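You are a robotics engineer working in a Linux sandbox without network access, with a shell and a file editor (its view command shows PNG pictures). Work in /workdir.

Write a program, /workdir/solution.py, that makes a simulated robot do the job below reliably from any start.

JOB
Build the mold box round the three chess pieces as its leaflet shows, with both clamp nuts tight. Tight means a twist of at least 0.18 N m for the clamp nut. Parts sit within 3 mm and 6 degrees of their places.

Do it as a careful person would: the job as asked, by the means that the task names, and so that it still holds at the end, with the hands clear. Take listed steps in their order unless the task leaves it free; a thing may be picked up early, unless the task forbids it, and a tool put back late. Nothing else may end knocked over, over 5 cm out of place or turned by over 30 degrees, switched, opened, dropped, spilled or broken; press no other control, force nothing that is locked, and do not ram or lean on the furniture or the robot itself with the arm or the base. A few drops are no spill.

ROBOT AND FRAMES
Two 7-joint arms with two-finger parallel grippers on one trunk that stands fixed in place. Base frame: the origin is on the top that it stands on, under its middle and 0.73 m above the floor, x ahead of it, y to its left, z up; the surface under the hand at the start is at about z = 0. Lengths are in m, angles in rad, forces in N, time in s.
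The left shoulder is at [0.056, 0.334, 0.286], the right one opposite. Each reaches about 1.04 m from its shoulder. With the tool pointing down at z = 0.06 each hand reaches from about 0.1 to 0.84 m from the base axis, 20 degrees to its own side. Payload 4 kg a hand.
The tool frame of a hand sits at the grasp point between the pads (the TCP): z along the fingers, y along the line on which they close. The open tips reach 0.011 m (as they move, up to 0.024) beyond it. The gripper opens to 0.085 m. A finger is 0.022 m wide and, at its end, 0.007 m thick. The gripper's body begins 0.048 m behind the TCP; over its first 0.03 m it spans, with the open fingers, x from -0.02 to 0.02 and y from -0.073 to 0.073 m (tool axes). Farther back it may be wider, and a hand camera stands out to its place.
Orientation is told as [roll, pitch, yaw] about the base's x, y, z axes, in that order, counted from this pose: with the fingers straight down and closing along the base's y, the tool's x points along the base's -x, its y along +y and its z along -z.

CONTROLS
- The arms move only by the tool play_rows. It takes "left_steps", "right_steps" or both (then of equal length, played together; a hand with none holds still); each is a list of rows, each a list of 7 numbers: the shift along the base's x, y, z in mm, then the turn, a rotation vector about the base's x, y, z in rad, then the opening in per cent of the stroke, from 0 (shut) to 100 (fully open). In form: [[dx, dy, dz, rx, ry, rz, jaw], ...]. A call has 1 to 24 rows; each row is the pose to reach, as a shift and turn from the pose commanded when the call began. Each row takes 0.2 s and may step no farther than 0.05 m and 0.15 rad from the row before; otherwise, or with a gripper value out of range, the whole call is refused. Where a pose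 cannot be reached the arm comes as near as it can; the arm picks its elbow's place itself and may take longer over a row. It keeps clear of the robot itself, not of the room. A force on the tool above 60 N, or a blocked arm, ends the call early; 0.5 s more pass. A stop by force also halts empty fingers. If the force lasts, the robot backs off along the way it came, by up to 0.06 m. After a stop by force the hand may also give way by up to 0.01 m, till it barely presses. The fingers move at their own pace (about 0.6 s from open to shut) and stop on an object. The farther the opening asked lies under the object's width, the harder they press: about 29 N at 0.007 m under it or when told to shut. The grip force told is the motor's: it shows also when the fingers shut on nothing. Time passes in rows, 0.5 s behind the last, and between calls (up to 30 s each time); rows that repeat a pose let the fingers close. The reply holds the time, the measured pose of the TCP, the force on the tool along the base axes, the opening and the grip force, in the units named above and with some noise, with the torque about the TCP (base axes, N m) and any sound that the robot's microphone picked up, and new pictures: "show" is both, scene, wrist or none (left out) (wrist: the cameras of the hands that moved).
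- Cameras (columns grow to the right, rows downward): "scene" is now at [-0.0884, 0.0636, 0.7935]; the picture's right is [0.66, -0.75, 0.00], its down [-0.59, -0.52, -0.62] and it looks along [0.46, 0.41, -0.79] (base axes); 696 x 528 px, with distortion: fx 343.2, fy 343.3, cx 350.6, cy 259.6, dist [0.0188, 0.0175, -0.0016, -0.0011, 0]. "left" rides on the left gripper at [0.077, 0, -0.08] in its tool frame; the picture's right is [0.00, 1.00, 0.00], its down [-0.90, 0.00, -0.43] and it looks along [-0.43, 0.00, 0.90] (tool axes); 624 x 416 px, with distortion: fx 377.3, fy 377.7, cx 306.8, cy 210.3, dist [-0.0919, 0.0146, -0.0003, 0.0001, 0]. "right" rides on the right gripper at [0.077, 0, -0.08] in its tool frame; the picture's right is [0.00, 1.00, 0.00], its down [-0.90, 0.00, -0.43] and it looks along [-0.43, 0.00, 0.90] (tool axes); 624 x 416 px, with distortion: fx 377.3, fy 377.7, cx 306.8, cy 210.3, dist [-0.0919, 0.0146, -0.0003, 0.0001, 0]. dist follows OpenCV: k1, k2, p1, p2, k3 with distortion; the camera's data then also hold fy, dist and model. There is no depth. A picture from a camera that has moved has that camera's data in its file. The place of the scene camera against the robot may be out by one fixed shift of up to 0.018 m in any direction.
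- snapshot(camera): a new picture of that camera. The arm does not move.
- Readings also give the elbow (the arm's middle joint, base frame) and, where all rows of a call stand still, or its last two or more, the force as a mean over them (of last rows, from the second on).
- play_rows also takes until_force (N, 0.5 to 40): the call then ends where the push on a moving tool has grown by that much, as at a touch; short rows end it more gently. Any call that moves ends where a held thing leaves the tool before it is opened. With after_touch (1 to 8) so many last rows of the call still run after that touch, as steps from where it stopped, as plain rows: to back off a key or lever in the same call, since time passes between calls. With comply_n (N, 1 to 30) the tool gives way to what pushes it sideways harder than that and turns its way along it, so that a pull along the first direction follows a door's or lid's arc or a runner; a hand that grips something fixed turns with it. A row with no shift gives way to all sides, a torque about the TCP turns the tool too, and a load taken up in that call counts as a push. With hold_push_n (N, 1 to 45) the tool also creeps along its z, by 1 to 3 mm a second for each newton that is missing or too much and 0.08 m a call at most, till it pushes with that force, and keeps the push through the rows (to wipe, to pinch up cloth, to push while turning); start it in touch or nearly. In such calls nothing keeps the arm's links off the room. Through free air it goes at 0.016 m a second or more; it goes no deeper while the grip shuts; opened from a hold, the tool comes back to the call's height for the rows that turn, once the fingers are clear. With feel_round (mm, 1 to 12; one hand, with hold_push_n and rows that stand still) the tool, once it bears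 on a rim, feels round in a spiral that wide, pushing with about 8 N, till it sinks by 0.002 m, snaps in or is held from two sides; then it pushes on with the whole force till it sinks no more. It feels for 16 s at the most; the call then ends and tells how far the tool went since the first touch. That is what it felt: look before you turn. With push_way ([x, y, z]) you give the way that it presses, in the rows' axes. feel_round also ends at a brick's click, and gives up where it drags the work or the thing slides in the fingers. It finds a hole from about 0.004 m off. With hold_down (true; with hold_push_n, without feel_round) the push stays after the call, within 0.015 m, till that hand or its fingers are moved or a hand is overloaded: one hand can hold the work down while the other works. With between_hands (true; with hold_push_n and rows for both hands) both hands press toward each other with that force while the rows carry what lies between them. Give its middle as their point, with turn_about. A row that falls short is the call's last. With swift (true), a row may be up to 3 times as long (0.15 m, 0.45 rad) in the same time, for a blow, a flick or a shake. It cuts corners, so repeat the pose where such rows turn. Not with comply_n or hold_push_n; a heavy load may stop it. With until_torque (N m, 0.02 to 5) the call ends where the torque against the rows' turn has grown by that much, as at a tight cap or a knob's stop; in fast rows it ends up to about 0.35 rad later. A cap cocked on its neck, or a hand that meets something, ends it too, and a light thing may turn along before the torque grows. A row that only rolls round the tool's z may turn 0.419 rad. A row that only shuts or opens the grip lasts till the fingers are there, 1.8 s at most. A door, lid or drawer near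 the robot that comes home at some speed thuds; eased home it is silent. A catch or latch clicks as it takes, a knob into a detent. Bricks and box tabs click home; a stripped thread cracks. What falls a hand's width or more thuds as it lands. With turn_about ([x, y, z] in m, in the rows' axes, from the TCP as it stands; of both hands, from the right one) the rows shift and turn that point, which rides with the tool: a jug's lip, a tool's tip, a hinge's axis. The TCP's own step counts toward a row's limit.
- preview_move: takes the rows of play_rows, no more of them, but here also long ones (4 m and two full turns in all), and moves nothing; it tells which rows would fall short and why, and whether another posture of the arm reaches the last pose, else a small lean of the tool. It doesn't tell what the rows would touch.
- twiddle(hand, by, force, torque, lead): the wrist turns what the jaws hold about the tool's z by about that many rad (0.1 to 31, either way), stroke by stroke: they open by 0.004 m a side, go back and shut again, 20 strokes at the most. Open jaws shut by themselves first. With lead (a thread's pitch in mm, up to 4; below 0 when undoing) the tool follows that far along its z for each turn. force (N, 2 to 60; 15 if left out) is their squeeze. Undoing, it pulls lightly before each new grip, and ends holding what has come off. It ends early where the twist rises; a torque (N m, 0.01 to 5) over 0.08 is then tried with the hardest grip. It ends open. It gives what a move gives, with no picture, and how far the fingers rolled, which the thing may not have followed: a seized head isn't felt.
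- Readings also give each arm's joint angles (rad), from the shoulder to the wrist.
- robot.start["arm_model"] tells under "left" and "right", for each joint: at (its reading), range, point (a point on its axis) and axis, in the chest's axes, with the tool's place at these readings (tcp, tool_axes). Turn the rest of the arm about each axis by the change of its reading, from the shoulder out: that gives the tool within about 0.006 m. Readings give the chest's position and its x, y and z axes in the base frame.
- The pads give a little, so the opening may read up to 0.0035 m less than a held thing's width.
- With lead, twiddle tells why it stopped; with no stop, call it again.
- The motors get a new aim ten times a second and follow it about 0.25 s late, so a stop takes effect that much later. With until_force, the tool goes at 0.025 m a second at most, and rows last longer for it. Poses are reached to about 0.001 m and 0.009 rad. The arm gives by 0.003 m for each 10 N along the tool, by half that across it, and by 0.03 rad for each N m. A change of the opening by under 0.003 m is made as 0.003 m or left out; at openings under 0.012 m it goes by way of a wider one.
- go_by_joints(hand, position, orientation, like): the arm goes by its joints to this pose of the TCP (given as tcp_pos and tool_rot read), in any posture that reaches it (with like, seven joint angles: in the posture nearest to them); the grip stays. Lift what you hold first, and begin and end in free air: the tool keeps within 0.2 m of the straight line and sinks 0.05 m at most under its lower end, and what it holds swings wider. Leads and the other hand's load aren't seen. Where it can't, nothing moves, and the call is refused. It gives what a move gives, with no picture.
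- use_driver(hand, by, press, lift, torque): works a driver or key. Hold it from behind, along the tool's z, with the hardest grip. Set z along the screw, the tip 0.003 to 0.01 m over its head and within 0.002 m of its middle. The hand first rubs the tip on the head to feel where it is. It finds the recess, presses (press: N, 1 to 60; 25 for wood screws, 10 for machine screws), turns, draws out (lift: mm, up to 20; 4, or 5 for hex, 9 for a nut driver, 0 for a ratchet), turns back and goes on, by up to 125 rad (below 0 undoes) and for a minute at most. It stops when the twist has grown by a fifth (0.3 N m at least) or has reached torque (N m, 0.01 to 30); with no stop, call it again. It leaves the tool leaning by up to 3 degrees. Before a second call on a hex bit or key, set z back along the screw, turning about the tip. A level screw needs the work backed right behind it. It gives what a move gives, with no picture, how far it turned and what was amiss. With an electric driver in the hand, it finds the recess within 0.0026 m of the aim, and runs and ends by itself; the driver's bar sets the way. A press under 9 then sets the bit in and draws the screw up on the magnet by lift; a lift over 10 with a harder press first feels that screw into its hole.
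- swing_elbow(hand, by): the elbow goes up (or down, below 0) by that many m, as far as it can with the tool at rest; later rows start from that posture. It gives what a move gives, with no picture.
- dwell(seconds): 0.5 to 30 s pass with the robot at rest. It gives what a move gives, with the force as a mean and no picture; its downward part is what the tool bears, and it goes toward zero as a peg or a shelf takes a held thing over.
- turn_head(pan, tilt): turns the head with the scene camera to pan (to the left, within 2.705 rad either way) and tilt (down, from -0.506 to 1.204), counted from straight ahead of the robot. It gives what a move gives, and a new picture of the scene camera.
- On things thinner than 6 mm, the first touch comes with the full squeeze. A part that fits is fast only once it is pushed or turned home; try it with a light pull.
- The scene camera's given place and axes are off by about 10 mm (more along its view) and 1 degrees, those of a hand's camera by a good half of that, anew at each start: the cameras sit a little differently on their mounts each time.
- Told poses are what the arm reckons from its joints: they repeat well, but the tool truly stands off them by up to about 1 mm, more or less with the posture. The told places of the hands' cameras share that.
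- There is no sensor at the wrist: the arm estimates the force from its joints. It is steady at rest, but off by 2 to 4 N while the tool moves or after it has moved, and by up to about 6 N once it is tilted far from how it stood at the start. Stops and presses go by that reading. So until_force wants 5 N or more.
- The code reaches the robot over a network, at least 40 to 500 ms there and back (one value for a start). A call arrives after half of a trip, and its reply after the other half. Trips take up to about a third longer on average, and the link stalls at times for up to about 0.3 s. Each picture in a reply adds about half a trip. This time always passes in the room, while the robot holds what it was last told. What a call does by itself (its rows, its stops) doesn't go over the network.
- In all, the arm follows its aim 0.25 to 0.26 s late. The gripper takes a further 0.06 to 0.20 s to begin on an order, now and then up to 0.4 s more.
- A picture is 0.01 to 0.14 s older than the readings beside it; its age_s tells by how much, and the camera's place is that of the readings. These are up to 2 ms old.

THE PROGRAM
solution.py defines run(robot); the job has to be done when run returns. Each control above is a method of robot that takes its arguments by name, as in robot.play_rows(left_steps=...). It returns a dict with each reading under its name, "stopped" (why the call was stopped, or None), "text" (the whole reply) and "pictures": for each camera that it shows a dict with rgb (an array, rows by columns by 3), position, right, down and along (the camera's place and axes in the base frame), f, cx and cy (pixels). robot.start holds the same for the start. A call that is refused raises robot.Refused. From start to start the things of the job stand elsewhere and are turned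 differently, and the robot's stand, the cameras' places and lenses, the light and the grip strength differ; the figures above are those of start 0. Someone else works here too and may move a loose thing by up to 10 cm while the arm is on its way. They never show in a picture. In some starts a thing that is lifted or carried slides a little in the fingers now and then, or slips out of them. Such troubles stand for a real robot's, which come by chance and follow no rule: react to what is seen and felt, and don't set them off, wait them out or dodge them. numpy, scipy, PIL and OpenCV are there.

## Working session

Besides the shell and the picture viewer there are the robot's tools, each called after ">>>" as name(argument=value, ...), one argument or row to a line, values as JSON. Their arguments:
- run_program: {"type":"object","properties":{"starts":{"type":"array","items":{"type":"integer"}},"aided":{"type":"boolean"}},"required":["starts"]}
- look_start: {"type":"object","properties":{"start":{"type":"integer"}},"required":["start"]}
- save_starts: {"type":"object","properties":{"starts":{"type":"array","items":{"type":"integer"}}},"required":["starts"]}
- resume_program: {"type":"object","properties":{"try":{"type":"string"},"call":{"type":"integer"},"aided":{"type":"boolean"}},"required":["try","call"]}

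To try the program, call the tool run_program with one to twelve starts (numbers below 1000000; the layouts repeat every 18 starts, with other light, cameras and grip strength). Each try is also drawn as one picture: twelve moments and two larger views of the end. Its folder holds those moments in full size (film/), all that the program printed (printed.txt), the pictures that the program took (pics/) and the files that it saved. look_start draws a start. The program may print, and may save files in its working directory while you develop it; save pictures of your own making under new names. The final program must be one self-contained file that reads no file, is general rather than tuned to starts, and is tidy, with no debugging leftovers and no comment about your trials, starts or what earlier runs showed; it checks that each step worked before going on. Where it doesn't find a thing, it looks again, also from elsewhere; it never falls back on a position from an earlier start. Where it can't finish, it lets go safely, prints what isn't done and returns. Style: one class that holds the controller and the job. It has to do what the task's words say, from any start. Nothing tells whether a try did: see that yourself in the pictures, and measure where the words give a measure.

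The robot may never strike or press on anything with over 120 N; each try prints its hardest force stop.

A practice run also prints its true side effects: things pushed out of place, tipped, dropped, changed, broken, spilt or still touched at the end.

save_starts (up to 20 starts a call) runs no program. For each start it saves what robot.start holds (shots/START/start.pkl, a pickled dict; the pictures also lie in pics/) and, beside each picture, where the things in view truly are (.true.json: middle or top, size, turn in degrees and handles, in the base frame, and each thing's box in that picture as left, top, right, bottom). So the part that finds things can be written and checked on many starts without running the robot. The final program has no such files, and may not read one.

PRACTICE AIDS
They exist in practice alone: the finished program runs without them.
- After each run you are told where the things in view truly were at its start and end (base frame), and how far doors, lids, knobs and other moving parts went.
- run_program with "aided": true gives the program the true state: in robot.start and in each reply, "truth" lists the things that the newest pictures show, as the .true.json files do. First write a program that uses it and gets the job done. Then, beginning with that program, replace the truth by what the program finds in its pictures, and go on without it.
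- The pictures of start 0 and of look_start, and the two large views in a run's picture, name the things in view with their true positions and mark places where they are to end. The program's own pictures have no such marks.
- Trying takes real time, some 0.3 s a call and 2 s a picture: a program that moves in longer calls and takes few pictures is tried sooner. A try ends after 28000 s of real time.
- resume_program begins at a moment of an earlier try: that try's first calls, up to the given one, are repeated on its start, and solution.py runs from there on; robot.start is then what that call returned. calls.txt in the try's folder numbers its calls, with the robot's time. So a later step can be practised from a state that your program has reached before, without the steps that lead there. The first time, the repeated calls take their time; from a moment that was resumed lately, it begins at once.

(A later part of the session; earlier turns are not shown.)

```bash
cd /workdir; cat src/20_models.py src/30_arm.py
```

```text
# ----------------------------------------------------------------------------
# The kit. Shapes are given in mm, with the origin in the middle of the underside.
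# ----------------------------------------------------------------------------

BLUE, WHITE, PURPLE, GREEN, IVORY, YELLOW, ORANGE, WOOD, SHINY, STEEL, BLACK, PAPER = range(12)

SOCKET_FLOOR, POCKET_FLOOR, BASE_TOP, WALL_TOP, FRAME_TOP, THREAD_TOP, STUD_TOP = 8, 11, 16, 78, 86, 92, 97
SOCKET_X, SOCKET_Y, STUD_X = 68, 36, 102
POCKETS = {"rook": (-39, 18.4), "bishop": (2, 15.9), "pawn": (39, 13.4)}
CORNERS = ((-1, -1), (1, -1), (1, 1), (-1, 1))
RACK_SLOTS = (("short wall", -60), ("long wall", -20), ("short wall", 20), ("long wall", 60))
RACK_FLOOR, RACK_TOP = 4, 16


def base_mesh():
    holes, floors = [], []
    for a, b in CORNERS:
        at = (a * SOCKET_X, b * SOCKET_Y)
        holes.append([(z, rectangle(half, half, *at))
                      for z, half in ((0, 10.25), (BASE_TOP - 2, 10.25), (BASE_TOP, 11.1))])
        floors.append(block(10.25, 10.25, 1, SOCKET_FLOOR, *at, colour=WHITE))
    for x, radius in POCKETS.values():
        holes.append(turned([(0, radius), (BASE_TOP - 2, radius), (BASE_TOP, radius + 0.85)], x))
        floors.append(solid(turned([(1, radius), (POCKET_FLOOR, radius)], x), colour=WHITE))
    studs = [solid(turned([(BASE_TOP, 3.3), (STUD_TOP, 3.3)], x, sides=8), colour=STEEL)
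             for x in (-STUD_X, STUD_X)]
    slab = solid([(z, rectangle(118, 54)) for z in (0, BASE_TOP)], *holes, colour=BLUE)
    return joined(slab, *floors, *studs)


def post_mesh():
    """A post with its grooves toward +x and +y."""
    def section(h, g):
        return np.array([(-h, -h), (h, -h), (h, -g), (5, -g), (5, g), (h, g),
                         (h, h), (g, h), (g, 5), (-g, 5), (-g, h), (-h, h)], float)
    return solid([(0, section(8.7, 4.2)), (2.5, section(10, 3)), (66.5, section(10, 3)),
                  (69, section(8.7, 4.2))], colour=PURPLE)


def wall_mesh(half):
    rings = ((0, half - 3, 1.7), (3, half, 2.5), (59, half, 2.5), (62, half - 3, 1.7))
    return solid([(z, rectangle(x, y)) for z, x, y in rings], colour=ORANGE)


def frame_mesh():
    bevel = ((0, 1.3), (1.5, 0), (6.5, 0), (8, 1.3))
    window = [(z, rectangle(63.8 + more, 31.8 + more)) for z, more in bevel]
    bores = [turned([(z, 3.35 + more) for z, more in bevel], x, sides=12) for x in (-STUD_X, STUD_X)]
    return solid([(z, rectangle(116, 48)) for z in (0, 8)], window, *bores, colour=GREEN)


def leaflet_mesh(foot):
    """A leaflet that leans back from the x axis toward +y, with a foot of this depth."""
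    return solid([(0, rectangle(210, foot / 2, 0, foot / 2)), (265, rectangle(210, 1, 0, 134))], colour=PAPER)


def piece_mesh(*profile):
    return solid(turned(profile, sides=20), colour=IVORY)


def pattern_of(face, half, cell, window=(0, 0)):
    """Points in and round a rectangular face, weighed to tell how well a colour fills just that face."""
    grid = np.dstack(np.meshgrid(*(np.arange(step / 2 - h - 3 * cell[0], h + 3 * cell[0], step)
                                   for h, step in zip(half, cell)))).reshape(-1, 2)
    inside = (np.abs(grid) < half).all(1) & ~(np.abs(grid) < window).all(1)
    points = carry(face, np.c_[grid, np.zeros(len(grid))] / 1000)
    points[:, 2] = np.maximum(points[:, 2].round(4), 0)
    return SimpleNamespace(points=points, cell=cell[0] / 1000,
                           weights=(inside / inside.sum() - ~inside / (~inside).sum()) / 2)


def hold_of(point, width, deep, corner=(), across=(0, 0, 0)):
    """A place where the pads close on a part, `width` apart, along y as turned by `across`.

    The point lies so `deep` behind the middle of the pads' tips, or so far within a `corner` of the pads.
    """
    bites = [(depth, 0) for depth in deep] + [(depth, side * (11 - depth)) for depth in corner for side in (-1, 1)]
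    return SimpleNamespace(point=np.array(point) / 1000, width=width / 1000, bites=np.array(bites) / 1000,
                           across=turn(np.radians(across)))


def kind_of(mesh, holds=(), spins=1, turns=1, flip=None, stances=(), room=18, floor=-np.inf,
            pattern=None, hull=None, face=None, spacing=3):
    """A kind of thing and how it is handled.

    spins: ways round its z that the holds repeat; turns: ways round that it fits its seat;
    flip: a level axis about which it may be turned over; stances: other turns in which it stays put;
    room: extra opening of the fingers; floor: the least height of their tips;
    hull: the room that it may take; face: the rim that is plain to see from above.
    """
    low, high = mesh.points.min(0), mesh.points.max(0)
    middle = (low + high) / 2
    sides = [np.eye(4)] + ([turned_over(np.eye(4), middle, flip)] if flip else [])

    def ways(count):
        return np.array([side @ flat_pose(0, 0, 0, 2 * np.pi * k / count) for side in sides for k in range(count)])

    return SimpleNamespace(
        mesh=mesh, cloud=surface_points(hull or mesh, spacing / 1000), colour=mesh.colours[0], pattern=pattern,
        face=face or mesh, middle=middle, half=(high - low) / 2, box=(middle[None], (high - low)[None] / 2),
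        holds=holds, spins=ways(spins), turns=ways(turns), room=room / 1000, floor=floor / 1000,
        stances=[turn(np.radians(stance)) for stance in ((0, 0, 0), *stances)])


def piece_kind(mesh, height, width, **more):
    return kind_of(mesh, [hold_of((0, 0, height), width, [11], [5.5])], ROUND, ROUND, stances=[(0, 100, 0)], **more)


def wall_kind(half, deep, edges):
    """A wall is held by its faces; one that lies flat is taken by two of its edges."""
    holds = [hold_of((0, 0, 54), 5, [deep])] + [hold_of(point, width, [], [3, 1.4], across)
                                                for point, width, across in edges]
    return kind_of(wall_mesh(half), holds, 2, 2, (0, 1, 0), [(0, 90, 0), (90, 0, 0)])


def ring_mesh(z, outer, inner):
    return solid(*(turned([(z - 0.1, radius), (z + 0.1, radius)], sides=24) for radius in (outer, inner)), colour=SHINY)


ROUND = 24
ROOK_STEM = ((0, 18), (7, 18), (8, 17), (12, 10.8), (36, 9.5), (36.2, 13.5))
NUT_BORE = ((0, 4), (1.5, 3), (12.5, 3), (14, 4))
NUT_BODY, NUT_BOSS = (0, 0, 0.009), ring_mesh(0.1, 7, 3.8)
LEAFLET_FACE = pose_of((0, 0.067, 0.1325), turn((np.arctan2(265, 134), 0, 0)))
KINDS = {
    "base": kind_of(base_mesh(), spacing=4, pattern=pattern_of(flat_pose(0, 0, BASE_TOP / 1000), (118, 54), (6, 6))),
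    "rack": kind_of(block(72, 75.5, 0, RACK_TOP, colour=WOOD), spacing=5,
                    pattern=pattern_of(flat_pose(0, 0, RACK_TOP / 1000), (72, 75), (6, 6))),
    "rest": kind_of(block(112, 48, 0, 5, colour=WOOD), spacing=5),
    "leaflet": kind_of(leaflet_mesh(2), hull=leaflet_mesh(193), spacing=12,
                       pattern=pattern_of(LEAFLET_FACE, (210, 148), (12, 24))),
    "rook": piece_kind(piece_mesh(*ROOK_STEM, (44, 13.5), (47, 12)), 41, 27, face=joined(
        piece_mesh(*ROOK_STEM, (40, 13.5)), solid(turned([(40, 14), (49, 14)]), colour=BLACK))),
    "bishop": piece_kind(piece_mesh((0, 15.5), (7, 15.5), (8, 14.5), (12, 9.6), (33.2, 4.8), (33.4, 8.9),
                                    (35, 8.9), (35.2, 4.5), (40.6, 8.4), (43.6, 8.4), (55, 1.8)), 37, 18),
    "pawn": piece_kind(piece_mesh((0, 13), (7, 13), (8, 12), (12, 8.4), (27.2, 4.4), (27.4, 8.9), (29, 8.9),
                                  (29.2, 4), (31.8, 6.6), (34.7, 7.8), (38.1, 7.8), (41, 6.6), (43.2, 4.2),
                                  (44.4, 1.4)), 31, 18),
    "post": kind_of(post_mesh(), [hold_of((0, 0, 57), 20, [12], [5.5]), hold_of((0, 0, 40), 20, [], [5.5])],
                    4, 1, (1, 1, 0)),
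    "long wall": wall_kind(62.5, 9, [((x, 0, 31), 62, (90, 0, 0)) for x in (0, -25, 25)]),
    "short wall": wall_kind(30.5, 6, [((0, 0, z), 61, (0, 0, 90)) for z in (36, 46)]
                            + [((x, 0, 31), 62, (90, 0, 0)) for x in (0, 15)]),
    "frame": kind_of(frame_mesh(), [hold_of((x, 40, 4), 16, [7], [5.5, 3]) for x in (0, -22, 22, -40, 40)],
                     2, 2, (0, 1, 0), room=16, floor=-5,
                     pattern=pattern_of(flat_pose(0, 0, 0.02), (116, 48), (5, 5), (64, 32))),
    "nut": kind_of(solid(turned([(0, 7), (4, 7), (4.1, 13), (14, 13)], sides=24), turned(NUT_BORE, sides=12),
                         colour=YELLOW), [hold_of(np.multiply(NUT_BODY, 1000), 26, [4.5], [5.5, 3])], ROUND, ROUND,
                   stances=[(0, 90, 0)], room=16, face=ring_mesh(13.9, 12.9, 3.8)),
}
SMALL_PARTS = {PURPLE: ("post",), IVORY: ("rook", "bishop", "pawn", "nut")}
PARTS = {**SMALL_PARTS, ORANGE: ("short wall", "long wall"), GREEN: ("frame",)}


def thing_of(kind, pose, astray=False):
    """A thing in the room. `seen_from` is the distance of the look that placed it; a part astray has fallen over."""
    return SimpleNamespace(kind=kind, pose=pose, astray=astray, seen_from=np.inf, sure=False, doubts=0)


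def all_but(things, some):
    return [thing for thing in things if not any(thing is other for other in some)]


def body_of(thing):
    return KINDS[thing.kind].mesh, thing.pose


def face_of(part):
    return KINDS[part.kind].mesh if part.astray else KINDS[part.kind].face


def middle_of(thing):
    return carry(thing.pose, KINDS[thing.kind].middle)


def height_of(kind, pose):
    """The heights of a kind's lowest and highest points at a pose."""
    heights = carry(pose, kind.mesh.points)[:, 2]
    return heights.min(), heights.max()


def resting(kind, rotation, at):
    """The pose at which a kind, turned so, rests with its middle over a point."""
    pose = pose_of(-rotation @ kind.middle, rotation)
    return shifted(pose, np.asarray(at) - UP * height_of(kind, pose)[0])


def grounded(kind, pose):
    """The pose put down on the table where it nearly touches that."""
    low = height_of(kind, pose)[0]
    return shifted(pose, -UP * low) if low < 0.002 else pose


def place_of(kind, holder, pose, depth=0.0, stop=0.0, astray=False):
    """A place for a part, at a pose on a holder. It meets its guide `depth` above that and slides in to `stop`."""
    return SimpleNamespace(kind=kind, holder=holder, pose=pose, depth=depth, stop=stop, astray=astray, part=None)


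def pose_at(place):
    return place.holder.pose @ place.pose


def leaflet_seats(base):
    """The places on the mold base, in the order of the leaflet's steps."""
    def seat(kind, x, y, z, quarter_turns, mouth, stop=None):
        return place_of(kind, base, flat_pose(x / 1000, y / 1000, z / 1000, quarter_turns * np.pi / 2),
                        (mouth - z) / 1000, ((stop or z) - z) / 1000)

    return ([seat(kind, x, 0, POCKET_FLOOR, 0, BASE_TOP) for kind, (x, _) in POCKETS.items()]
            + [seat("post", a * SOCKET_X, b * SOCKET_Y, SOCKET_FLOOR, k, BASE_TOP) for k, (a, b) in enumerate(CORNERS)]
            + [seat("short wall", x, 0, BASE_TOP, 1, WALL_TOP - 1) for x in (-SOCKET_X, SOCKET_X)]
            + [seat("long wall", 0, y, BASE_TOP, 0, WALL_TOP - 1) for y in (-SOCKET_Y, SOCKET_Y)]
            + [seat("frame", 0, 0, WALL_TOP, 0, STUD_TOP)]
            + [seat("nut", x, 0, FRAME_TOP, 0, STUD_TOP, THREAD_TOP) for x in (-STUD_X, STUD_X)])


def rack_places(rack, name, stance):
    """The slots of the rack that take a wall in this stance."""
    kind = KINDS[name]
    return [place_of(name, rack, resting(kind, stance, (0, y / 1000, RACK_FLOOR / 1000)),
                     (RACK_TOP - RACK_FLOOR) / 1000, astray=stance[2, 2] < 0.9)
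            for other, y in RACK_SLOTS if np.abs(stance[0]) @ kind.half < KINDS[other].half[0] + 0.001]


# ----------------------------------------------------------------------------
# Gripper and arm
# ----------------------------------------------------------------------------

HANDS = ("left", "right")
STROKE = 0.085
CAMERA_AT = np.array([0.077, 0.0, -0.08])
CAMERA_LOOKS = np.array([-0.43, 0.0, 0.903])


def tip_reach(opening):
    """How far the finger tips stand beyond the TCP."""
    return np.sqrt(0.0575 ** 2 - (opening / 2 - 0.0057) ** 2) - 0.033


def gripper_boxes(opening):
    """The gripper as boxes (middle, half size) in the tool frame; the fingers come first."""
    inner, tip = opening * 500, tip_reach(opening) * 1000
    finger = [(11, inner, inner + 7.5, tip - 38, tip), (8, inner + 7, inner + 14, tip - 40, tip - 9),
              (14, inner, inner + 32, tip - 58, tip - 38)]
    spans = [(-x, x, side * a, side * b, low, high) for x, a, b, low, high in finger for side in (-1, 1)]
    spans += [(-20, 20, -max(66, inner + 32), max(66, inner + 32), -95, min(tip - 58, -40)),
              (-45, 45, -45, 45, -330, -80), (-62, -38, -18, 18, -112, -68),
              (40, 104, -20, 20, -115, -70), (40, 95, -48, 48, -162, -132)]
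    spans = np.array(spans).reshape(-1, 3, 2) / 1000
    return spans.mean(2), np.abs(np.diff(spans)[..., 0]) / 2


def finger_mesh(opening):
    middles, halves = (1000 * array[:6] for array in gripper_boxes(opening))
    return joined(*(block(h[0] + 1, h[1] + 0.5, m[2] - h[2], m[2] + h[2] + 1, m[0], m[1], colour=BLACK)
                    for m, h in zip(middles, halves)))


def box_gap(pose, boxes, cloud, within=0.04):
    """The least distance, up to `within`, between points and boxes that ride on a pose."""
    middles, halves = boxes
    points = carry(inverse(pose), cloud)
    near = (points > (middles - halves).min(0) - within) & (points < (middles + halves).max(0) + within)
    beyond = np.abs(points[near.all(1)][:, None] - middles) - halves
    gaps = np.linalg.norm(np.maximum(beyond, 0), axis=2) + np.minimum(beyond.max(2), 0)
    return gaps.min(initial=within)


def lowest(pose, boxes):
    middles, halves = boxes
    return (carry(pose, middles)[:, 2] - halves @ np.abs(pose[2, :3])).min()


def tool_rotation(yaw, pitch=0.0, roll=0.0):
    return Rotation.from_euler("xyz", (roll, pitch, yaw)).as_matrix() @ TOOL_DOWN


def tool_angles(pose):
    """Roll, pitch and yaw as the robot tells them."""
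    return Rotation.from_matrix(pose[:3, :3] @ TOOL_DOWN).as_euler("xyz")


def arm_of(model, chest):
    points = carry(chest, model["point"])
    axes = np.array(model["axis"]) @ chest[:3, :3].T
    tool = chest @ pose_of(model["tcp"], Rotation.from_matrix(np.array(model["tool_axes"]).T).as_matrix())
    return SimpleNamespace(at=np.array(model["at"]), limits=np.array(model["range"]), points=points,
                           axes=axes / np.linalg.norm(axes, axis=1)[:, None], tool=tool, shoulder=points[1])


def forward(arm, joints):
    """The tool's pose and its Jacobian."""
    rotation, shift, points, axes = np.eye(3), np.zeros(3), [], []
    for point, axis, angle in zip(arm.points, arm.axes, joints - arm.at):
        points.append(rotation @ point + shift)
        axes.append(rotation @ axis)
        rotation = rotation @ turn(axis * angle)
        shift = points[-1] - rotation @ point
    tool = pose_of(shift, rotation) @ arm.tool
    return tool, np.vstack([np.cross(axes, tool[:3, 3] - np.array(points)).T, np.array(axes).T])


def follow(arm, joints, pose, rounds, mobility=np.ones(7)):
    """The joints that reach a pose by the least motion, or None."""
    for _ in range(rounds):
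        tool, jacobian = forward(arm, joints)
        error = np.r_[pose[:3, 3] - tool[:3, 3], cv2.Rodrigues(pose[:3, :3] @ tool[:3, :3].T)[0][:, 0]]
        if np.abs(error).max() < 0.001:
            return joints
        jacobian = jacobian * mobility
        step = jacobian.T @ np.linalg.solve(jacobian @ jacobian.T + 1e-4 * np.eye(6), error)
        joints = joints + step * min(1, 0.6 / np.abs(step).max())
    return None


def slack(arm, joints):
    """How far the joints are from their ends; a nearly straight elbow counts as an end."""
    if joints is None:
        return -1.0
    return min((joints - arm.limits[:, 0]).min(), (arm.limits[:, 1] - joints).min(), (joints[3] - 0.2) / 2)


def upright_posture(arm, pose):
    """The joints for a pose with the elbow up, or None."""
    wrist = pose[:3, 3] - pose[:3, 2] * np.linalg.norm(arm.points[5] - arm.tool[:3, 3]) - arm.shoulder
    if not 0.235 < np.linalg.norm(wrist) < 0.735:
        return None
    bearing, way = np.arctan2(wrist[1], wrist[0]), np.sign(arm.axes[0, 2])
    seed = [way * bearing, 0.6, 0, 1.6, 0, 0.95, np.pi - way * (bearing - tool_angles(pose)[2])]
    joints = follow(arm, np.array(seed), pose, 25, np.array([1, 1, 0, 1, 1, 1, 1]))
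    return None if joints is None else (joints + np.pi) % (2 * np.pi) - np.pi


def route(start, goal, height, extra_turn, pivot=None):
    """Poses up to a height, across (straight, or round a pivot) and down to the goal."""
    first, last = tool_angles(start), tool_angles(goal)
    last[2] = first[2] + (last[2] - first[2] + np.pi) % (2 * np.pi) - np.pi + extra_turn
    a, b = (np.r_[pose[:2, 3], max(height, pose[2, 3])] for pose in (start, goal))
    path = line(start, pose_of(a, start[:3, :3]))
    count = int(max(np.linalg.norm(b - a) / 0.012, np.abs(last - first).max() / 0.06)) + 1
    for t in np.arange(1, count + 1) / count:
        at = a + t * (b - a)
        if pivot is not None:
            u, v = (complex(*(end[:2] - pivot[:2])) for end in (a, b))
            spot = np.exp(np.log(u) + t * (np.log(v) - np.log(u)))
            at[:2] = pivot[:2] + [spot.real, spot.imag]
        path.append(pose_of(at, tool_rotation(*(first + t * (last - first))[::-1])))
    return path + line(path[-1], goal)[1:]


def between(a, b, t):
    rotation = turn(t * turn_vector(b[:3, :3] @ a[:3, :3].T)) @ a[:3, :3]
    return pose_of(a[:3, 3] + t * (b[:3, 3] - a[:3, 3]), rotation)


def step_between(a, b):
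    """The shift and the turn from one pose to another, in base axes."""
    return np.r_[b[:3, 3] - a[:3, 3], turn_vector(b[:3, :3] @ a[:3, :3].T)]


def line(start, goal):
    step = step_between(start, goal)
    count = int(max(np.linalg.norm(step[:3]) / 0.012, np.linalg.norm(step[3:]) / 0.06)) + 1
    return [between(start, goal, t) for t in np.arange(count + 1) / count]


def paced(path, stride, eased):
    """One pose per row along a path, at most `stride` m and 0.125 rad apart."""
    steps = np.array([step_between(a, b) for a, b in zip(path, path[1:])])
    cost = np.maximum(np.linalg.norm(steps[:, :3], axis=1) / stride, np.linalg.norm(steps[:, 3:], axis=1) / 0.125)
    marks = np.r_[0, np.cumsum(cost + 1e-6)]
    speeds = np.ones(int(np.ceil(marks[-1])))
    if eased:
        speeds = np.r_[0.4, speeds, 0.4]
    places = np.interp(np.cumsum(speeds) / speeds.sum() * marks[-1], marks, np.arange(len(path)))
    lows = np.minimum(places.astype(int), len(path) - 2)
    return [between(path[k], path[k + 1], at - k) for k, at in zip(lows, places)]


def rod(a, b, radius):
    """Points on a rod with round ends."""
    k = np.arange(100) + 0.5
    ring = np.sqrt(1 - (1 - k / 50) ** 2)
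    ball = radius * np.c_[ring * np.cos(2.4 * k), ring * np.sin(2.4 * k), 1 - k / 50]
    return (np.linspace(a, b, int(np.linalg.norm(np.subtract(a, b)) / 0.03) + 2)[:, None] + ball).reshape(-1, 3)


def trunk_cloud(arms):
    """Points on the trunk, the mast and the arms' columns."""
    return np.vstack([rod((0, 0, 0), (0, 0, 0.3), 0.055), rod((-0.05, 0, 0.3), (-0.05, 0, 0.8), 0.04)]
                     + [rod(arm.points[0] * [1, 1, 0], arm.shoulder, 0.064) for arm in arms])


def aimed_tool(target, distance, yaw, slant):
    """The tool's pose when its camera has the target a little above the middle of its picture."""
    sight = np.array([-0.3, 0.0, 0.954])
    rotation = tool_rotation(yaw, 0.305 - slant)
    return pose_of(target - rotation @ (distance * sight + CAMERA_AT), rotation)


@cache
def grasps_of(name):
    """All ways to hold a kind: the tool's poses in its frame, the widths held, how poor each is, and the boxes."""
    kind, found = KINDS[name], {}
    for hold, roll, flip in product(kind.holds, np.radians(np.arange(0, 360, 10)), (0, np.pi)):
        rotation, boxes = hold.across @ tool_rotation(0, roll) @ turn((0, 0, flip)), gripper_boxes(hold.width)
        for depth, side in hold.bites:
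            pose = pose_of(hold.point - rotation @ (side, 0, tip_reach(hold.width) - depth), rotation)
            if box_gap(pose, boxes, kind.cloud) > -0.0012 and lowest(pose, boxes) > kind.floor:
                poor = 8 * abs(hold.point[0]) + (0.75 - 80 * depth if side else 0)
                for spun in kind.spins @ pose:
                    found[(spun.round(4) + 0.0).tobytes()] = (spun, hold.width, poor, *boxes)
    poses, widths, poor, middles, halves = map(np.array, zip(*found.values()))
    return SimpleNamespace(poses=poses, widths=widths, poor=poor, middles=middles, halves=halves)


def leans_of(grasps, pose, floor, most_lean, most_cant):
    """For a part at a pose: how far the tool leans in each grasp, and infinite where it would be too low or too flat.

    The cant is the slope of the line on which the fingers close.
    """
    rows = pose[2] @ grasps.poses
    lows = (grasps.middles @ rows[:, :3, None] - grasps.halves @ np.abs(rows[:, :3, None]))[..., 0] + rows[:, 3:]
    lean, cant = np.arccos(np.clip(-rows[:, 2], -1, 1)), np.abs(rows[:, 1])
    fine = (lean < most_lean) & (cant < most_cant) & (lows[:, :4].min(1) > floor + 0.0004) & (lows[:, 4:].min(1) > 0.006)
    return np.where(fine, lean + 2 * cant, np.inf)
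```

```bash
cd /workdir; cat src/40_vision.py
```

```text
# ----------------------------------------------------------------------------
# Vision. A body is a pair (mesh, pose); a view is a picture without distortion.
# ----------------------------------------------------------------------------

# The mix of red, green and blue that falls off at the rim of each colour.
EDGE_KEYS = {BLUE: (-1, 0, 1), WHITE: (1, 0, 0), PURPLE: (0.8, -1, 0.2), GREEN: (-0.5, 1, -0.5),
             IVORY: (1, 0, -1), YELLOW: (1, 0, -1), ORANGE: (1, -0.5, -0.5), WOOD: (1, 0, -1),
             PAPER: (0.2, 0.2, 0.2), SHINY: (0, 0, 0)}
# Least hue, greatest hue and least saturation.
HUES = {BLUE: (205, 240, 0.3), PURPLE: (246, 290, 0.22), GREEN: (105, 160, 0.2), IVORY: (32, 58, 0.12),
        YELLOW: (32, 58, 0.16), ORANGE: (15, 44, 0.62), WOOD: (18, 45, 0.2)}
WOOD_HUE = 39.5         # up to this hue, what lies on wood can't be told from it
# BLENDS[a, b]: a thing of colour a can't be made out next to one of colour b; the last column is the table.
BLENDS = np.eye(PAPER + 1, PAPER + 2, dtype=bool)
BLENDS[:, [STEEL, BLACK, PAPER]] = True
BLENDS[np.ix_([IVORY, YELLOW, WOOD], [IVORY, YELLOW, ORANGE, WOOD])] = BLENDS[ORANGE, YELLOW] = True


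def colour_cast(rgb):
    """The commonest near-grey of a picture, as a share of its green."""
    pixels = cv2.blur(rgb.astype("f4"), (5, 5))[::4, ::4].reshape(-1, 3)
    pixels = pixels[(pixels.min(1) > 35) & (pixels.max(1) < 240)]
    casts, cast = np.log(pixels / pixels[:, 1:2]), np.zeros(3)
    for radius in (0.22, 0.12, 0.07, 0.05, 0.04):
        near = casts[np.linalg.norm(casts - cast, axis=1) < radius]
        if len(near) > 50:
            cast = np.median(near, axis=0)
    return np.exp(cast)


def view_of(picture, cast):
    height, width = picture["rgb"].shape[:2]
    f, border = picture["f"], np.array([28, 18])
    lens = np.array([[f, 0, picture["cx"]], [0, picture.get("fy", f), picture["cy"]], [0, 0, 1]])
    centre = lens[:2, 2] + border
    u, v = cv2.initUndistortRectifyMap(
        lens, np.array(picture.get("dist", np.zeros(5)), float), None,
        np.array([[f, 0, centre[0]], [0, f, centre[1]], [0, 0, 1]]),
        (width + 2 * border[0], height + 2 * border[1]), cv2.CV_32FC1)
    rgb = cv2.remap((picture["rgb"] / cast).astype("f4"), u, v, cv2.INTER_CUBIC, borderMode=cv2.BORDER_REPLICATE)
    axes = np.array([picture["right"], picture["down"], picture["along"]]).T
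    told = pose_of(picture["position"], Rotation.from_matrix(axes).as_matrix())
    hsv = cv2.cvtColor(cv2.GaussianBlur(np.maximum(rgb, 0), (0, 0), 0.9) / 255, cv2.COLOR_RGB2HSV)
    return SimpleNamespace(rgb=rgb, hsv=hsv, f=f, centre=centre, told=told, pose=told, fingers=[],
                           valid=(u > 1) & (u < width - 2) & (v > 1) & (v < height - 2))


def grown(mask, pixels):
    return cv2.dilate(mask.astype("u1"), np.ones((2 * pixels + 1,) * 2)) > 0


def paper_mask(view):
    """Where a picture is bright and has print on it."""
    grey = view.rgb.mean(2)
    blank = cv2.morphologyEx(grey, cv2.MORPH_CLOSE, np.ones((7, 7)))
    bright = blank > 1.35 * np.percentile(grey[view.valid], 30)
    printed = grown(bright & (grey < 0.7 * blank), 14) & bright & (view.hsv[..., 1] < 0.3)
    return ~grown(~grown(printed, 8), 8) & view.valid


def colour_mask(view, colour):
    if colour == PAPER:
        return paper_mask(view)
    low, high, vivid = HUES[colour]
    hue, saturation, value = np.moveaxis(view.hsv, 2, 0)
    return (hue > low) & (hue < high) & (saturation > vivid) & (saturation * value > 0.035) & view.valid


def flatten(view, points):
    """Pixels of points in the camera's frame."""
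    return points[..., :2] / np.maximum(points[..., 2:], 1e-3) * view.f + view.centre


def project(view, points):
    return flatten(view, carry(inverse(view.pose), points))


def on_level(view, pixel, z):
    ray = view.pose[:3, :3] @ np.r_[(np.asarray(pixel) - view.centre) / view.f, 1]
    return view.pose[:3, 3] + ray * (z - view.pose[2, 3]) / min(ray[2], -0.05)


def sample(image, pixels):
    grid = pixels.astype("f4")
    return cv2.remap(image.astype("f4", copy=False), grid[..., 0], grid[..., 1], cv2.INTER_LINEAR)


def front_faces(view, bodies):
    """The triangles that face the camera, in its frame, and their colours."""
    corners = np.concatenate([carry(inverse(view.pose) @ pose, mesh.points)[mesh.faces] for mesh, pose in bodies])
    front = np.linalg.det(corners) < -1e-14
    return corners[front], np.concatenate([mesh.colours for mesh, _ in bodies])[front]


def first_hit(view, corners, pixels):
    """For each pixel the nearest triangle (or -1) and its depth."""
    flat = flatten(view, corners)
    near = np.flatnonzero(((flat.max(1) >= pixels.min(0)) & (flat.min(1) <= pixels.max(0))).all(1)
                          | (corners[..., 2].min(1) < 0.001))
    if not len(near):
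        return np.full(len(pixels), -1), np.full(len(pixels), np.inf)
    rays = np.c_[(pixels - view.centre) / view.f, np.ones(len(pixels))].astype("f4")
    maps = np.linalg.inv(corners[near]).astype("f4")
    a, b, c = (rays @ maps[:, :, k].T for k in range(3))
    nearness = (a + b + c) * ((a >= 0) & (b >= 0) & (c >= 0))
    best = nearness.max(1)
    return np.where(best > 0, near[nearness.argmax(1)], -1), 1 / np.maximum(best, 1e-6)


def silhouette(view, bodies):
    mask = np.zeros(view.valid.shape, "u1")
    if bodies:
        corners = front_faces(view, bodies)[0]
        corners = corners[corners[..., 2].min(1) > 0.01]
        for triangle in np.round(flatten(view, corners) * 8).astype("i4"):
            cv2.fillConvexPoly(mask, triangle, 1, shift=3)
    return mask > 0


def outline(view, mesh, pose, others, count=260):
    """Points on a body's rim that are in sight, with the outward normal in the picture."""
    points = carry(inverse(view.pose) @ pose, mesh.points)
    front = np.linalg.det(points[mesh.faces]) < 0
    a, b, face, other = mesh.edges.T
    rim = (front[face] != front[other]) & (np.minimum(points[a, 2], points[b, 2]) > 0.03)
    rim &= np.isin(mesh.colours[face], list(EDGE_KEYS))
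    a, b, colour = np.where(front[face], a, b)[rim], np.where(front[face], b, a)[rim], mesh.colours[face[rim]]
    run = flatten(view, points[b]) - flatten(view, points[a])
    length = np.hypot(*run.T) + 1e-9
    spacing = np.clip(length.sum() / (3 * count), 1.5, 5.0)
    along = np.arange(spacing / 2, length.sum(), spacing)
    k = np.searchsorted(np.cumsum(length), along)
    t = 1 + (along - np.cumsum(length)[k]) / length[k]
    t = (t * points[a[k], 2] / (t * points[a[k], 2] + (1 - t) * points[b[k], 2]))[:, None]
    spots = points[a[k]] * (1 - t) + points[b[k]] * t
    pixels = flatten(view, spots)
    inside = ((pixels > 5) & (pixels < np.array(view.valid.shape[::-1]) - 6)).all(1)
    k, spots, pixels = k[inside], spots[inside], pixels[inside]
    normals, seen = np.c_[-run[k, 1], run[k, 0]] / length[k, None], np.ones(len(k), bool)
    if len(k):
        corners, colours = front_faces(view, [(mesh, pose)] + others + view.fingers)
        colours = np.r_[colours, -1]
        seen = first_hit(view, corners, pixels + 0.05 * normals)[1] > spots[:, 2] - 0.001
        for offset in (-2, -1, 1, 3):
            beside = pixels + offset * normals
            there = colours[first_hit(view, corners, beside)[0]]
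            seen &= there == colour[k] if offset < 0 else ~BLENDS[colour[k], there]
            seen &= view.valid[beside[:, 1].astype(int), beside[:, 0].astype(int)]
    return SimpleNamespace(points=carry(inverse(pose) @ view.pose, spots[seen]), pixels=pixels[seen],
                           normals=normals[seen], colours=colour[k][seen])


def find_edges(view, rim, reach):
    """How far along its normal each rim point has an edge in the picture, and how clear that is."""
    steps = np.arange(-reach - 1.5, reach + 1.51, 0.5)
    lines = rim.pixels[:, None] + steps[:, None] * rim.normals[:, None]
    sideways = (rim.normals[:, ::-1] * [1, -1])[:, None]
    profiles = np.mean([sample(view.rgb, lines + side * sideways) for side in (-1.2, 0, 1.2)], axis=0)
    profiles = (profiles[:, 1:] + profiles[:, :-1]) / 2
    key = np.einsum("nsc,nc->ns", profiles, np.array([EDGE_KEYS[colour] for colour in rim.colours]))
    light = np.where(rim.colours[:, None] == PAPER, 1, profiles.sum(2) + 1)
    # This is nought where only the shading changes.
    drop = (key[:, :-3] * light[:, 3:] - key[:, 3:] * light[:, :-3]) / light.mean(1, keepdims=True)
    change = np.linalg.norm(profiles[:, :-3] - profiles[:, 3:], axis=2) / 2
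    drop = np.where(rim.colours[:, None] == SHINY, change, drop)
    before, here, after, offsets = drop[:, :-2], drop[:, 1:-1], drop[:, 2:], steps[3:-3]
    peaks = np.where((here >= before) & (here > after), here, 0)
    best = np.arange(len(key)), (peaks * np.exp(-0.5 * (offsets / reach) ** 2)).argmax(1)
    bend = np.minimum(before[best] - 2 * here[best] + after[best], -1e-6)
    offset = offsets[best[1]] + np.clip(0.25 * (before[best] - after[best]) / bend, -0.25, 0.25)
    return offset, np.clip((peaks[best] - 3) / 8, 0, 1)


def fit(views, mesh, pose, doubt, others=(), reaches=(8, 4, 2.5), axes=None):
    """Moves a body till its rim lies on the edges in the pictures.

    doubt: how far it may be from `pose` (three shifts and three turns, about the pose `axes`).
    The result's support is the share of the rim that the pictures bear out.
    """
    axes = pose_of(pose[:3, 3]) if axes is None else axes
    local, state = inverse(axes) @ pose, np.zeros(7)
    scale = np.r_[doubt, 0.25]
    result = SimpleNamespace(pose=pose, support=0.0, count=0, miss=np.inf)
    for reach in reaches:
        rows, offsets, weights = [], [], []
        for view in views:
            rim = outline(view, mesh, result.pose, list(others))
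            if len(rim.pixels):
                offset, weight = find_edges(view, rim, reach)
                seen = carry(inverse(view.pose) @ result.pose, rim.points)
                pull = np.c_[rim.normals, -(rim.normals * seen[:, :2]).sum(1) / seen[:, 2]] * view.f / seen[:, 2:]
                pull = pull @ (view.pose[:3, :3].T @ axes[:3, :3])
                lever = carry(inverse(axes) @ result.pose, rim.points) - state[:3]
                rows.append(np.c_[pull, np.cross(lever, pull), rim.colours != WHITE])
                offsets.append(offset - state[6] * (rim.colours != WHITE))
                weights.append(weight)
        if sum(map(len, rows)) < 12:
            return SimpleNamespace(pose=pose, support=0.0, count=0, miss=np.inf)
        rows, offsets, weights = np.vstack(rows) * scale, np.concatenate(offsets), np.concatenate(weights)
        trust, step = min(1.0, 60 / len(rows)) / 0.3 ** 2, np.zeros(7)
        for width in np.geomspace(reach, max(0.5, reach / 5), 5):
            robust = trust * weights / (1 + ((offsets - rows @ step) / width) ** 2) ** 2
            step = np.linalg.solve((rows.T * robust) @ rows + np.eye(7), (rows.T * robust) @ offsets - state / scale)
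        state = state + step * scale
        misses = np.abs(offsets - rows @ step)
        result = SimpleNamespace(pose=axes @ nudge(state[:6]) @ local, count=len(rows),
                                 support=np.mean((misses < 1.0) & (weights > 0.2)),
                                 miss=np.mean(np.where(weights > 0.2, np.minimum(misses, 2), 2)))
    return result


def doubt_of(level, height, tilt, yaw):
    """Doubts in mm and degrees as the six numbers that `fit` takes."""
    return np.r_[np.array([level, level, height]) / 1000, np.radians([tilt, tilt, yaw])]


def agreement(view, mesh, pose, others=()):
    """How well a body's colour fills just its shape in a picture, and the share of it that is in sight."""
    points = carry(inverse(view.pose) @ pose, mesh.points)
    if points[:, 2].max() < 0.05:
        return 0.0, 0.0
    size = np.array(view.valid.shape[::-1])
    flat = np.clip(flatten(view, points), -size, 2 * size)
    step = max(np.sqrt(np.ptp(flat, axis=0).prod() / 900), 1)
    grid = np.dstack(np.meshgrid(*(np.arange(low - 3 * step, high + 3 * step, step)
                                   for low, high in zip(flat.min(0), flat.max(0)))))
    pixels, own = grid.reshape(-1, 2), front_faces(view, [(mesh, pose)])[0]
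    shape = first_hit(view, own, pixels)[0] >= 0
    corners, colours = front_faces(view, [(mesh, pose)] + list(others) + view.fingers)
    hit = first_hit(view, corners, pixels)[0]
    colour, there = mesh.colours[0], np.r_[colours, -1][hit]
    valid = sample(view.valid, grid).ravel() > 0.9
    mine = (hit >= 0) & (hit < len(own)) & (there == colour) & valid
    round_it = grown(shape.reshape(grid.shape[:2]), 3).ravel() & ~mine & ~BLENDS[colour, there] & valid
    coloured = sample(colour_mask(view, colour), grid).ravel() > 0.5
    return ((coloured & mine).sum() / max((mine | coloured & round_it).sum(), 1),
            mine.sum() / max(shape.sum(), 1))


def search(views, kind, others=()):
    """The level pose at which a kind's pattern agrees best with the pictures, and how well (up to 1)."""
    pattern, fields, layers = kind.pattern, [], []
    for view in views:
        known = view.valid & ~silhouette(view, list(others) + view.fingers)
        fields.append(np.dstack([(2.0 * colour_mask(view, kind.colour) - 1) * known, known]).astype("f4"))
    xs, ys = np.arange(-0.3, 0.95, pattern.cell), np.arange(-1.1, 1.1, pattern.cell)
    for z in np.unique(pattern.points[:, 2]):
        ground = np.dstack(np.meshgrid(xs, ys, z))
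        total = sum(sample(field, project(view, ground)) for view, field in zip(views, fields))
        layers.append((total[..., 0] / np.maximum(total[..., 1], 1), pattern.points[:, 2] == z))
    half = int(np.linalg.norm(pattern.points[:, :2], axis=1).max() / pattern.cell) + 1
    best = (None, -np.inf)
    for yaw in np.radians(np.arange(0, 180 if len(layers) == 1 else 360, 4)):
        u, v = np.round(pattern.points @ turn((0, 0, yaw))[:2].T / pattern.cell).astype(int).T + half
        scores = 0
        for layer, rows in layers:
            kernel = np.zeros((2 * half + 1,) * 2, "f4")
            np.add.at(kernel, (v[rows], u[rows]), pattern.weights[rows])
            scores = scores + cv2.filter2D(layer, -1, kernel, borderType=cv2.BORDER_CONSTANT)
        row, column = np.unravel_index(scores.argmax(), scores.shape)
        if scores[row, column] > best[1]:
            best = (flat_pose(xs[column], ys[row], 0, yaw), scores[row, column])
    return best


def stray_mask(view, colour, bodies):
    """Where a picture has a colour that the bodies don't account for."""
    wood = [body for body in bodies if body[0].colours[0] == WOOD]
    alike = [body for body in bodies if BLENDS[colour, body[0].colours[0]] and body[0].colours[0] != WOOD]
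    mask = colour_mask(view, colour) & ~grown(silhouette(view, alike + view.fingers), 3)
    if BLENDS[colour, WOOD]:
        mask &= ~grown(silhouette(view, wood), 3) | (view.hsv[..., 0] > WOOD_HUE)
    return mask


def blobs(view, colour, bodies):
    """The middles of patches of a colour, of a part's size, that the bodies don't account for."""
    mask = grown(~grown(~stray_mask(view, colour, bodies), 1), 1)
    stats, middles = cv2.connectedComponentsWithStats(mask.astype("u1"))[2:]
    found = []
    for area, middle in zip(stats[1:, cv2.CC_STAT_AREA], middles[1:]):
        distance = np.linalg.norm(on_level(view, middle, 0.02) - view.pose[:3, 3])
        if distance < 0.6 and 0.012 < np.sqrt(area) * distance / view.f < (0.07 if colour in SMALL_PARTS else 0.16):
            found.append(middle)
    return found


def turned_by_grooves(view, pose):
    """A post's pose, turned so that its grooves lie where the picture has them, and how plain that is."""
    patch = np.array([(x, y, 69) for x in (6.2, 7.2, 8.2) for y in (-1.5, 0, 1.5)]) / 1000
    turns = [pose @ flat_pose(0, 0, 0, k * np.pi / 2) for k in range(4)]
    top = np.median(sample(view.rgb, project(view, carry(pose, patch - [0.0072, 0, 0]))[None])[0], axis=0)
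    unlike = np.array([np.linalg.norm(sample(view.rgb, project(view, carry(way, patch))[None])[0] - top, axis=1).mean()
                       for way in turns]) / (np.linalg.norm(top) + 1)
    pairs = np.log(unlike + 0.03) + np.log(np.roll(unlike, -1) + 0.03)
    return turns[pairs.argmax()], pairs.max() - np.sort(pairs)[-2]


def has_bore(view, pose):
    """Whether the top of a nut at this pose is darker in its middle."""
    bore, ring = (np.median(sample(view.rgb, project(view, carry(pose, np.c_[circle(radius), np.full(32, 14)] / 1000))[None])
                            .sum(2)) for radius in (1.8, 8))
    return bore < 0.7 * ring


def recognise(view, pixel, names, z, others):
    """The upright small part that best explains the patch round a pixel, as (kind, pose), or None."""
    options = []
    for name in names:
        kind = KINDS[name]
        spot = on_level(view, pixel, z + kind.cloud[:, 2].mean())
        for yaw in (0, 0.52, 1.05) if name == "post" else (0,):
            doubt = doubt_of(8, 0.2, 0.05, 15 if name == "post" else 0.01)
            result = fit([view], kind.mesh, flat_pose(*spot[:2], z, yaw), doubt, others, (10, 5, 2.5))
            if name == "nut":
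                result = fit([view], kind.face, result.pose, doubt, others, (4, 3, 2.5))
            score, in_sight = agreement(view, kind.mesh, result.pose, others)
            if in_sight < 0.6 or score < 0.65 or result.support < 0.4:
                continue
            if name != "nut":
                options.append((score - 0.15 * result.miss, name, result.pose))
            elif result.support > 0.65 and has_bore(view, result.pose):
                return name, result.pose
    return max(options, key=lambda option: option[0])[1:] if options else None


def adopt(part, view, kind, pose):
    """Takes over what a picture shows of a part. It is sure once a close look bears out an earlier one."""
    distance = np.linalg.norm(pose[:3, 3] - view.pose[:3, 3])
    part.sure = distance < 0.3 and apart(part.pose, pose) < 0.006
    if kind == "post":
        pose, plain = turned_by_grooves(view, pose)
        part.sure &= plain > 0.4
    part.kind, part.pose, part.seen_from = kind, pose, distance


def fit_into_patches(views, kind, spots, others):
    """A few unlike poses that put a part within its colour in all the pictures, sought at random from some spots."""
    random = np.random.default_rng(len(others))
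    fields = [cv2.distanceTransform((~stray_mask(view, kind.colour, others)).astype("u1"), cv2.DIST_L2, 3).clip(0, 60)
              for view in views]
    points = np.vstack([random.choice(kind.cloud, 90), random.choice(kind.mesh.points, 30)]) - kind.middle

    def cost(middles, rotations):
        placed = middles[:, None] + points @ rotations.as_matrix().transpose(0, 2, 1)
        outside = sum(np.log(sample(field - 60, project(view, placed)) / 3 + 21) for view, field in zip(views, fields))
        strayed = np.maximum(np.linalg.norm(middles - spots, axis=1) - 0.015 - kind.half.max() / 2, 0)
        return (outside + 1000 * np.maximum(-placed[..., 2], 0)).mean(1) + 200 * strayed

    middles, rotations = spots + random.normal(0, 0.005, spots.shape), Rotation.random(len(spots), random)
    costs = cost(middles, rotations)
    for spread in np.geomspace(1, 0.03, 240):
        steps = random.normal(0, spread, (len(spots), 6)) * (random.random((len(spots), 6)) < 0.5)
        trial = middles + 0.02 * steps[:, :3], Rotation.from_rotvec(0.6 * steps[:, 3:]) * rotations
        new = cost(*trial)
        better = new < costs
        if better.any():
            middles[better], rotations[better], costs[better] = trial[0][better], trial[1][better], new[better]
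    poses = []
    for k in np.argsort(costs):
        pose = pose_of(middles[k], rotations[k].as_matrix()) @ pose_of(-kind.middle)
        if len(poses) < 3 and all(mismatch(kind, pose, other) > 0.005 for other in poses):
            poses.append(pose)
    return poses


def mismatch(kind, a, b):
    """How far a part's corners at one pose are from those at another, whichever way round it is counted."""
    corners = kind.middle + kind.half * np.array(list(product((-1, 1), repeat=3)))
    return min(np.linalg.norm(carry(a @ way, corners) - carry(b, corners), axis=1).mean() for way in kind.spins)


def flat_nut(views, middle, others):
    """The pose of a nut that lies flat near a point, or None. Its boss is up where the pictures show that rim."""
    result = fit(views, KINDS["nut"].face, pose_of(middle - NUT_BODY), doubt_of(5, 5, 0.1, 0.1), others, (14, 8, 4, 2.5))
    over = turned_over(result.pose, NUT_BODY, (1, 0, 0))
    boss = np.mean([fit([view], NUT_BOSS, over, doubt_of(0.8, 0.8, 0.3, 0.3), others, (3, 2.5)).support
                    for view in views]) > 0.45
    bored = np.mean([has_bore(view, shifted(result.pose, 0.004 * boss * UP)) for view in views])
    return None if result.support < 0.55 or bored < 0.5 else over if boss else result.pose


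def make_out(views, names, spots, others, guesses=()):
    """The part that best explains a patch seen from several sides, however it lies, as (kind, pose), or None."""
    others = [body for body in others if body[0].colours[0] != PAPER]
    options = []
    for name in names:
        kind = KINDS[name]
        poses = fit_into_patches(views, kind, spots, others)
        poses += [turned_over(poses[0], kind.middle, (0, 1, 0), angle) for angle in (np.pi / 2, np.pi)]
        poses += [levelled(poses[0] @ pose_of(kind.middle)) @ pose_of(-kind.middle), *guesses]
        for pose in poses:
            flat = flat_nut(views, carry(pose, kind.middle), others) if name == "nut" else None
            if flat is not None:
                return name, grounded(kind, flat)
            for doubt, reaches in ((doubt_of(4, 4, 8, 8), (8, 4)), (doubt_of(2, 2, 4, 4), (4, 2.5))):
                result = fit(views, kind.mesh, pose, doubt, others, reaches, pose_of(carry(pose, kind.middle)))
                pose = result.pose
            filled = np.mean([agreement(view, kind.mesh, pose, others)[0] for view in views])
            if result.support > 0.4 and result.count > 60 and filled > 0.4 and height_of(kind, pose)[0] > -0.004:
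                options.append((filled - result.miss, name, grounded(kind, pose)))
    return max(options, key=lambda option: option[0])[1:] if options else None


def shows_wall(view, wall, others):
    """Whether a wall's top edge is where it should be, or None where it is hidden."""
    kind = KINDS[wall.kind]
    points = carry(wall.pose, np.linspace(-0.85, 0.85, 21)[:, None] * [kind.half[0], 0, 0] + 2 * kind.middle)
    pixels, depths = project(view, points), carry(inverse(view.pose), points)[:, 2]
    seen = first_hit(view, front_faces(view, others + view.fingers)[0], pixels)[1] > depths - 0.002
    seen &= sample(view.valid, pixels[None])[0] > 0.9
    if seen.sum() < 9:
        return None
    orange = grown(colour_mask(view, ORANGE), int(np.ceil(0.0012 * view.f / depths[seen].mean())))
    return bool(sample(orange, pixels[None])[0, seen].mean() > 0.4)


def shows_part(view, part, others):
    """Whether a picture from close above bears out a loose part's pose, which is refined by it."""
    if "wall" in part.kind and not part.astray:
        return shows_wall(view, part, others) is not False
    result = fit([view], face_of(part), part.pose, doubt_of(1.2, 0.3, 0.1, 1), others, (6, 3, 2.5),
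                 pose_of(middle_of(part)))
    if result.support > 0.6:
        part.pose = grounded(KINDS[part.kind], result.pose)
    return result.support > (0.3 if part.astray else 0.4) or result.count < 30


def fit_rack(views, pose, others):
    """The rack and the walls in it, or nothing. Of its four ways round, one has the walls on the orange."""
    options = []
    for k in range(4):
        rack = pose @ flat_pose(0, 0, 0, k * np.pi / 2)
        for reaches in ((10, 5), (4, 2.5)):
            walls = [thing_of(kind, rack @ flat_pose(0, y / 1000, RACK_FLOOR / 1000)) for kind, y in RACK_SLOTS]
            bodies = [body_of(wall) for wall in walls]
            result = fit(views, KINDS["rack"].mesh, rack, doubt_of(8, 0.3, 0.1, 4), others + bodies, reaches)
            rack = result.pose
        if result.support > 0.5:
            matches = sum((silhouette(view, bodies) * (2 * colour_mask(view, ORANGE) - 1) * view.valid).sum()
                          for view in views)
            options.append((matches, [thing_of("rack", levelled(rack, 0))] + walls))
    return max(options, key=lambda option: option[0], default=(0, []))[1]


def fit_frame(views, pose, others):
    kind = KINDS["frame"]
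    result = fit(views, kind.mesh, shifted(pose, 0.012 * UP), doubt_of(8, 5, 6, 4), others, (12, 8, 4, 2.5))
    return [thing_of("frame", grounded(kind, result.pose))] if result.support > 0.5 else []


def solve_mounts(sightings, guess):
    """The base's pose and each camera's true pose on its told one, and the error that is left.

    sightings: (hand, the camera's told pose, the base's pose as that camera saw it).
    """
    hands = sorted({hand for hand, _, _ in sightings})
    corners = np.c_[rectangle(0.1, 0.05), np.zeros(4)]

    def unpack(x):
        return (guess @ flat_pose(x[0], x[1], 0, x[2]),
                {hand: nudge(x[3 + 6 * k:9 + 6 * k]) for k, hand in enumerate(hands)})

    def errors(x):
        base, mounts = unpack(x)
        return np.array([carry(told @ mounts[hand] @ seen, corners) - carry(base, corners)
                         for hand, told, seen in sightings])

    def residuals(x):
        return np.r_[errors(x).ravel() / 0.001, x[3:] / np.tile([0.006, 0.006, 0.01, 0.01, 0.01, 0.01], len(hands))]

    x = least_squares(residuals, np.zeros(3 + 6 * len(hands)), x_scale=0.01).x
    return (*unpack(x), np.linalg.norm(errors(x), axis=2).mean(1).max())
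```

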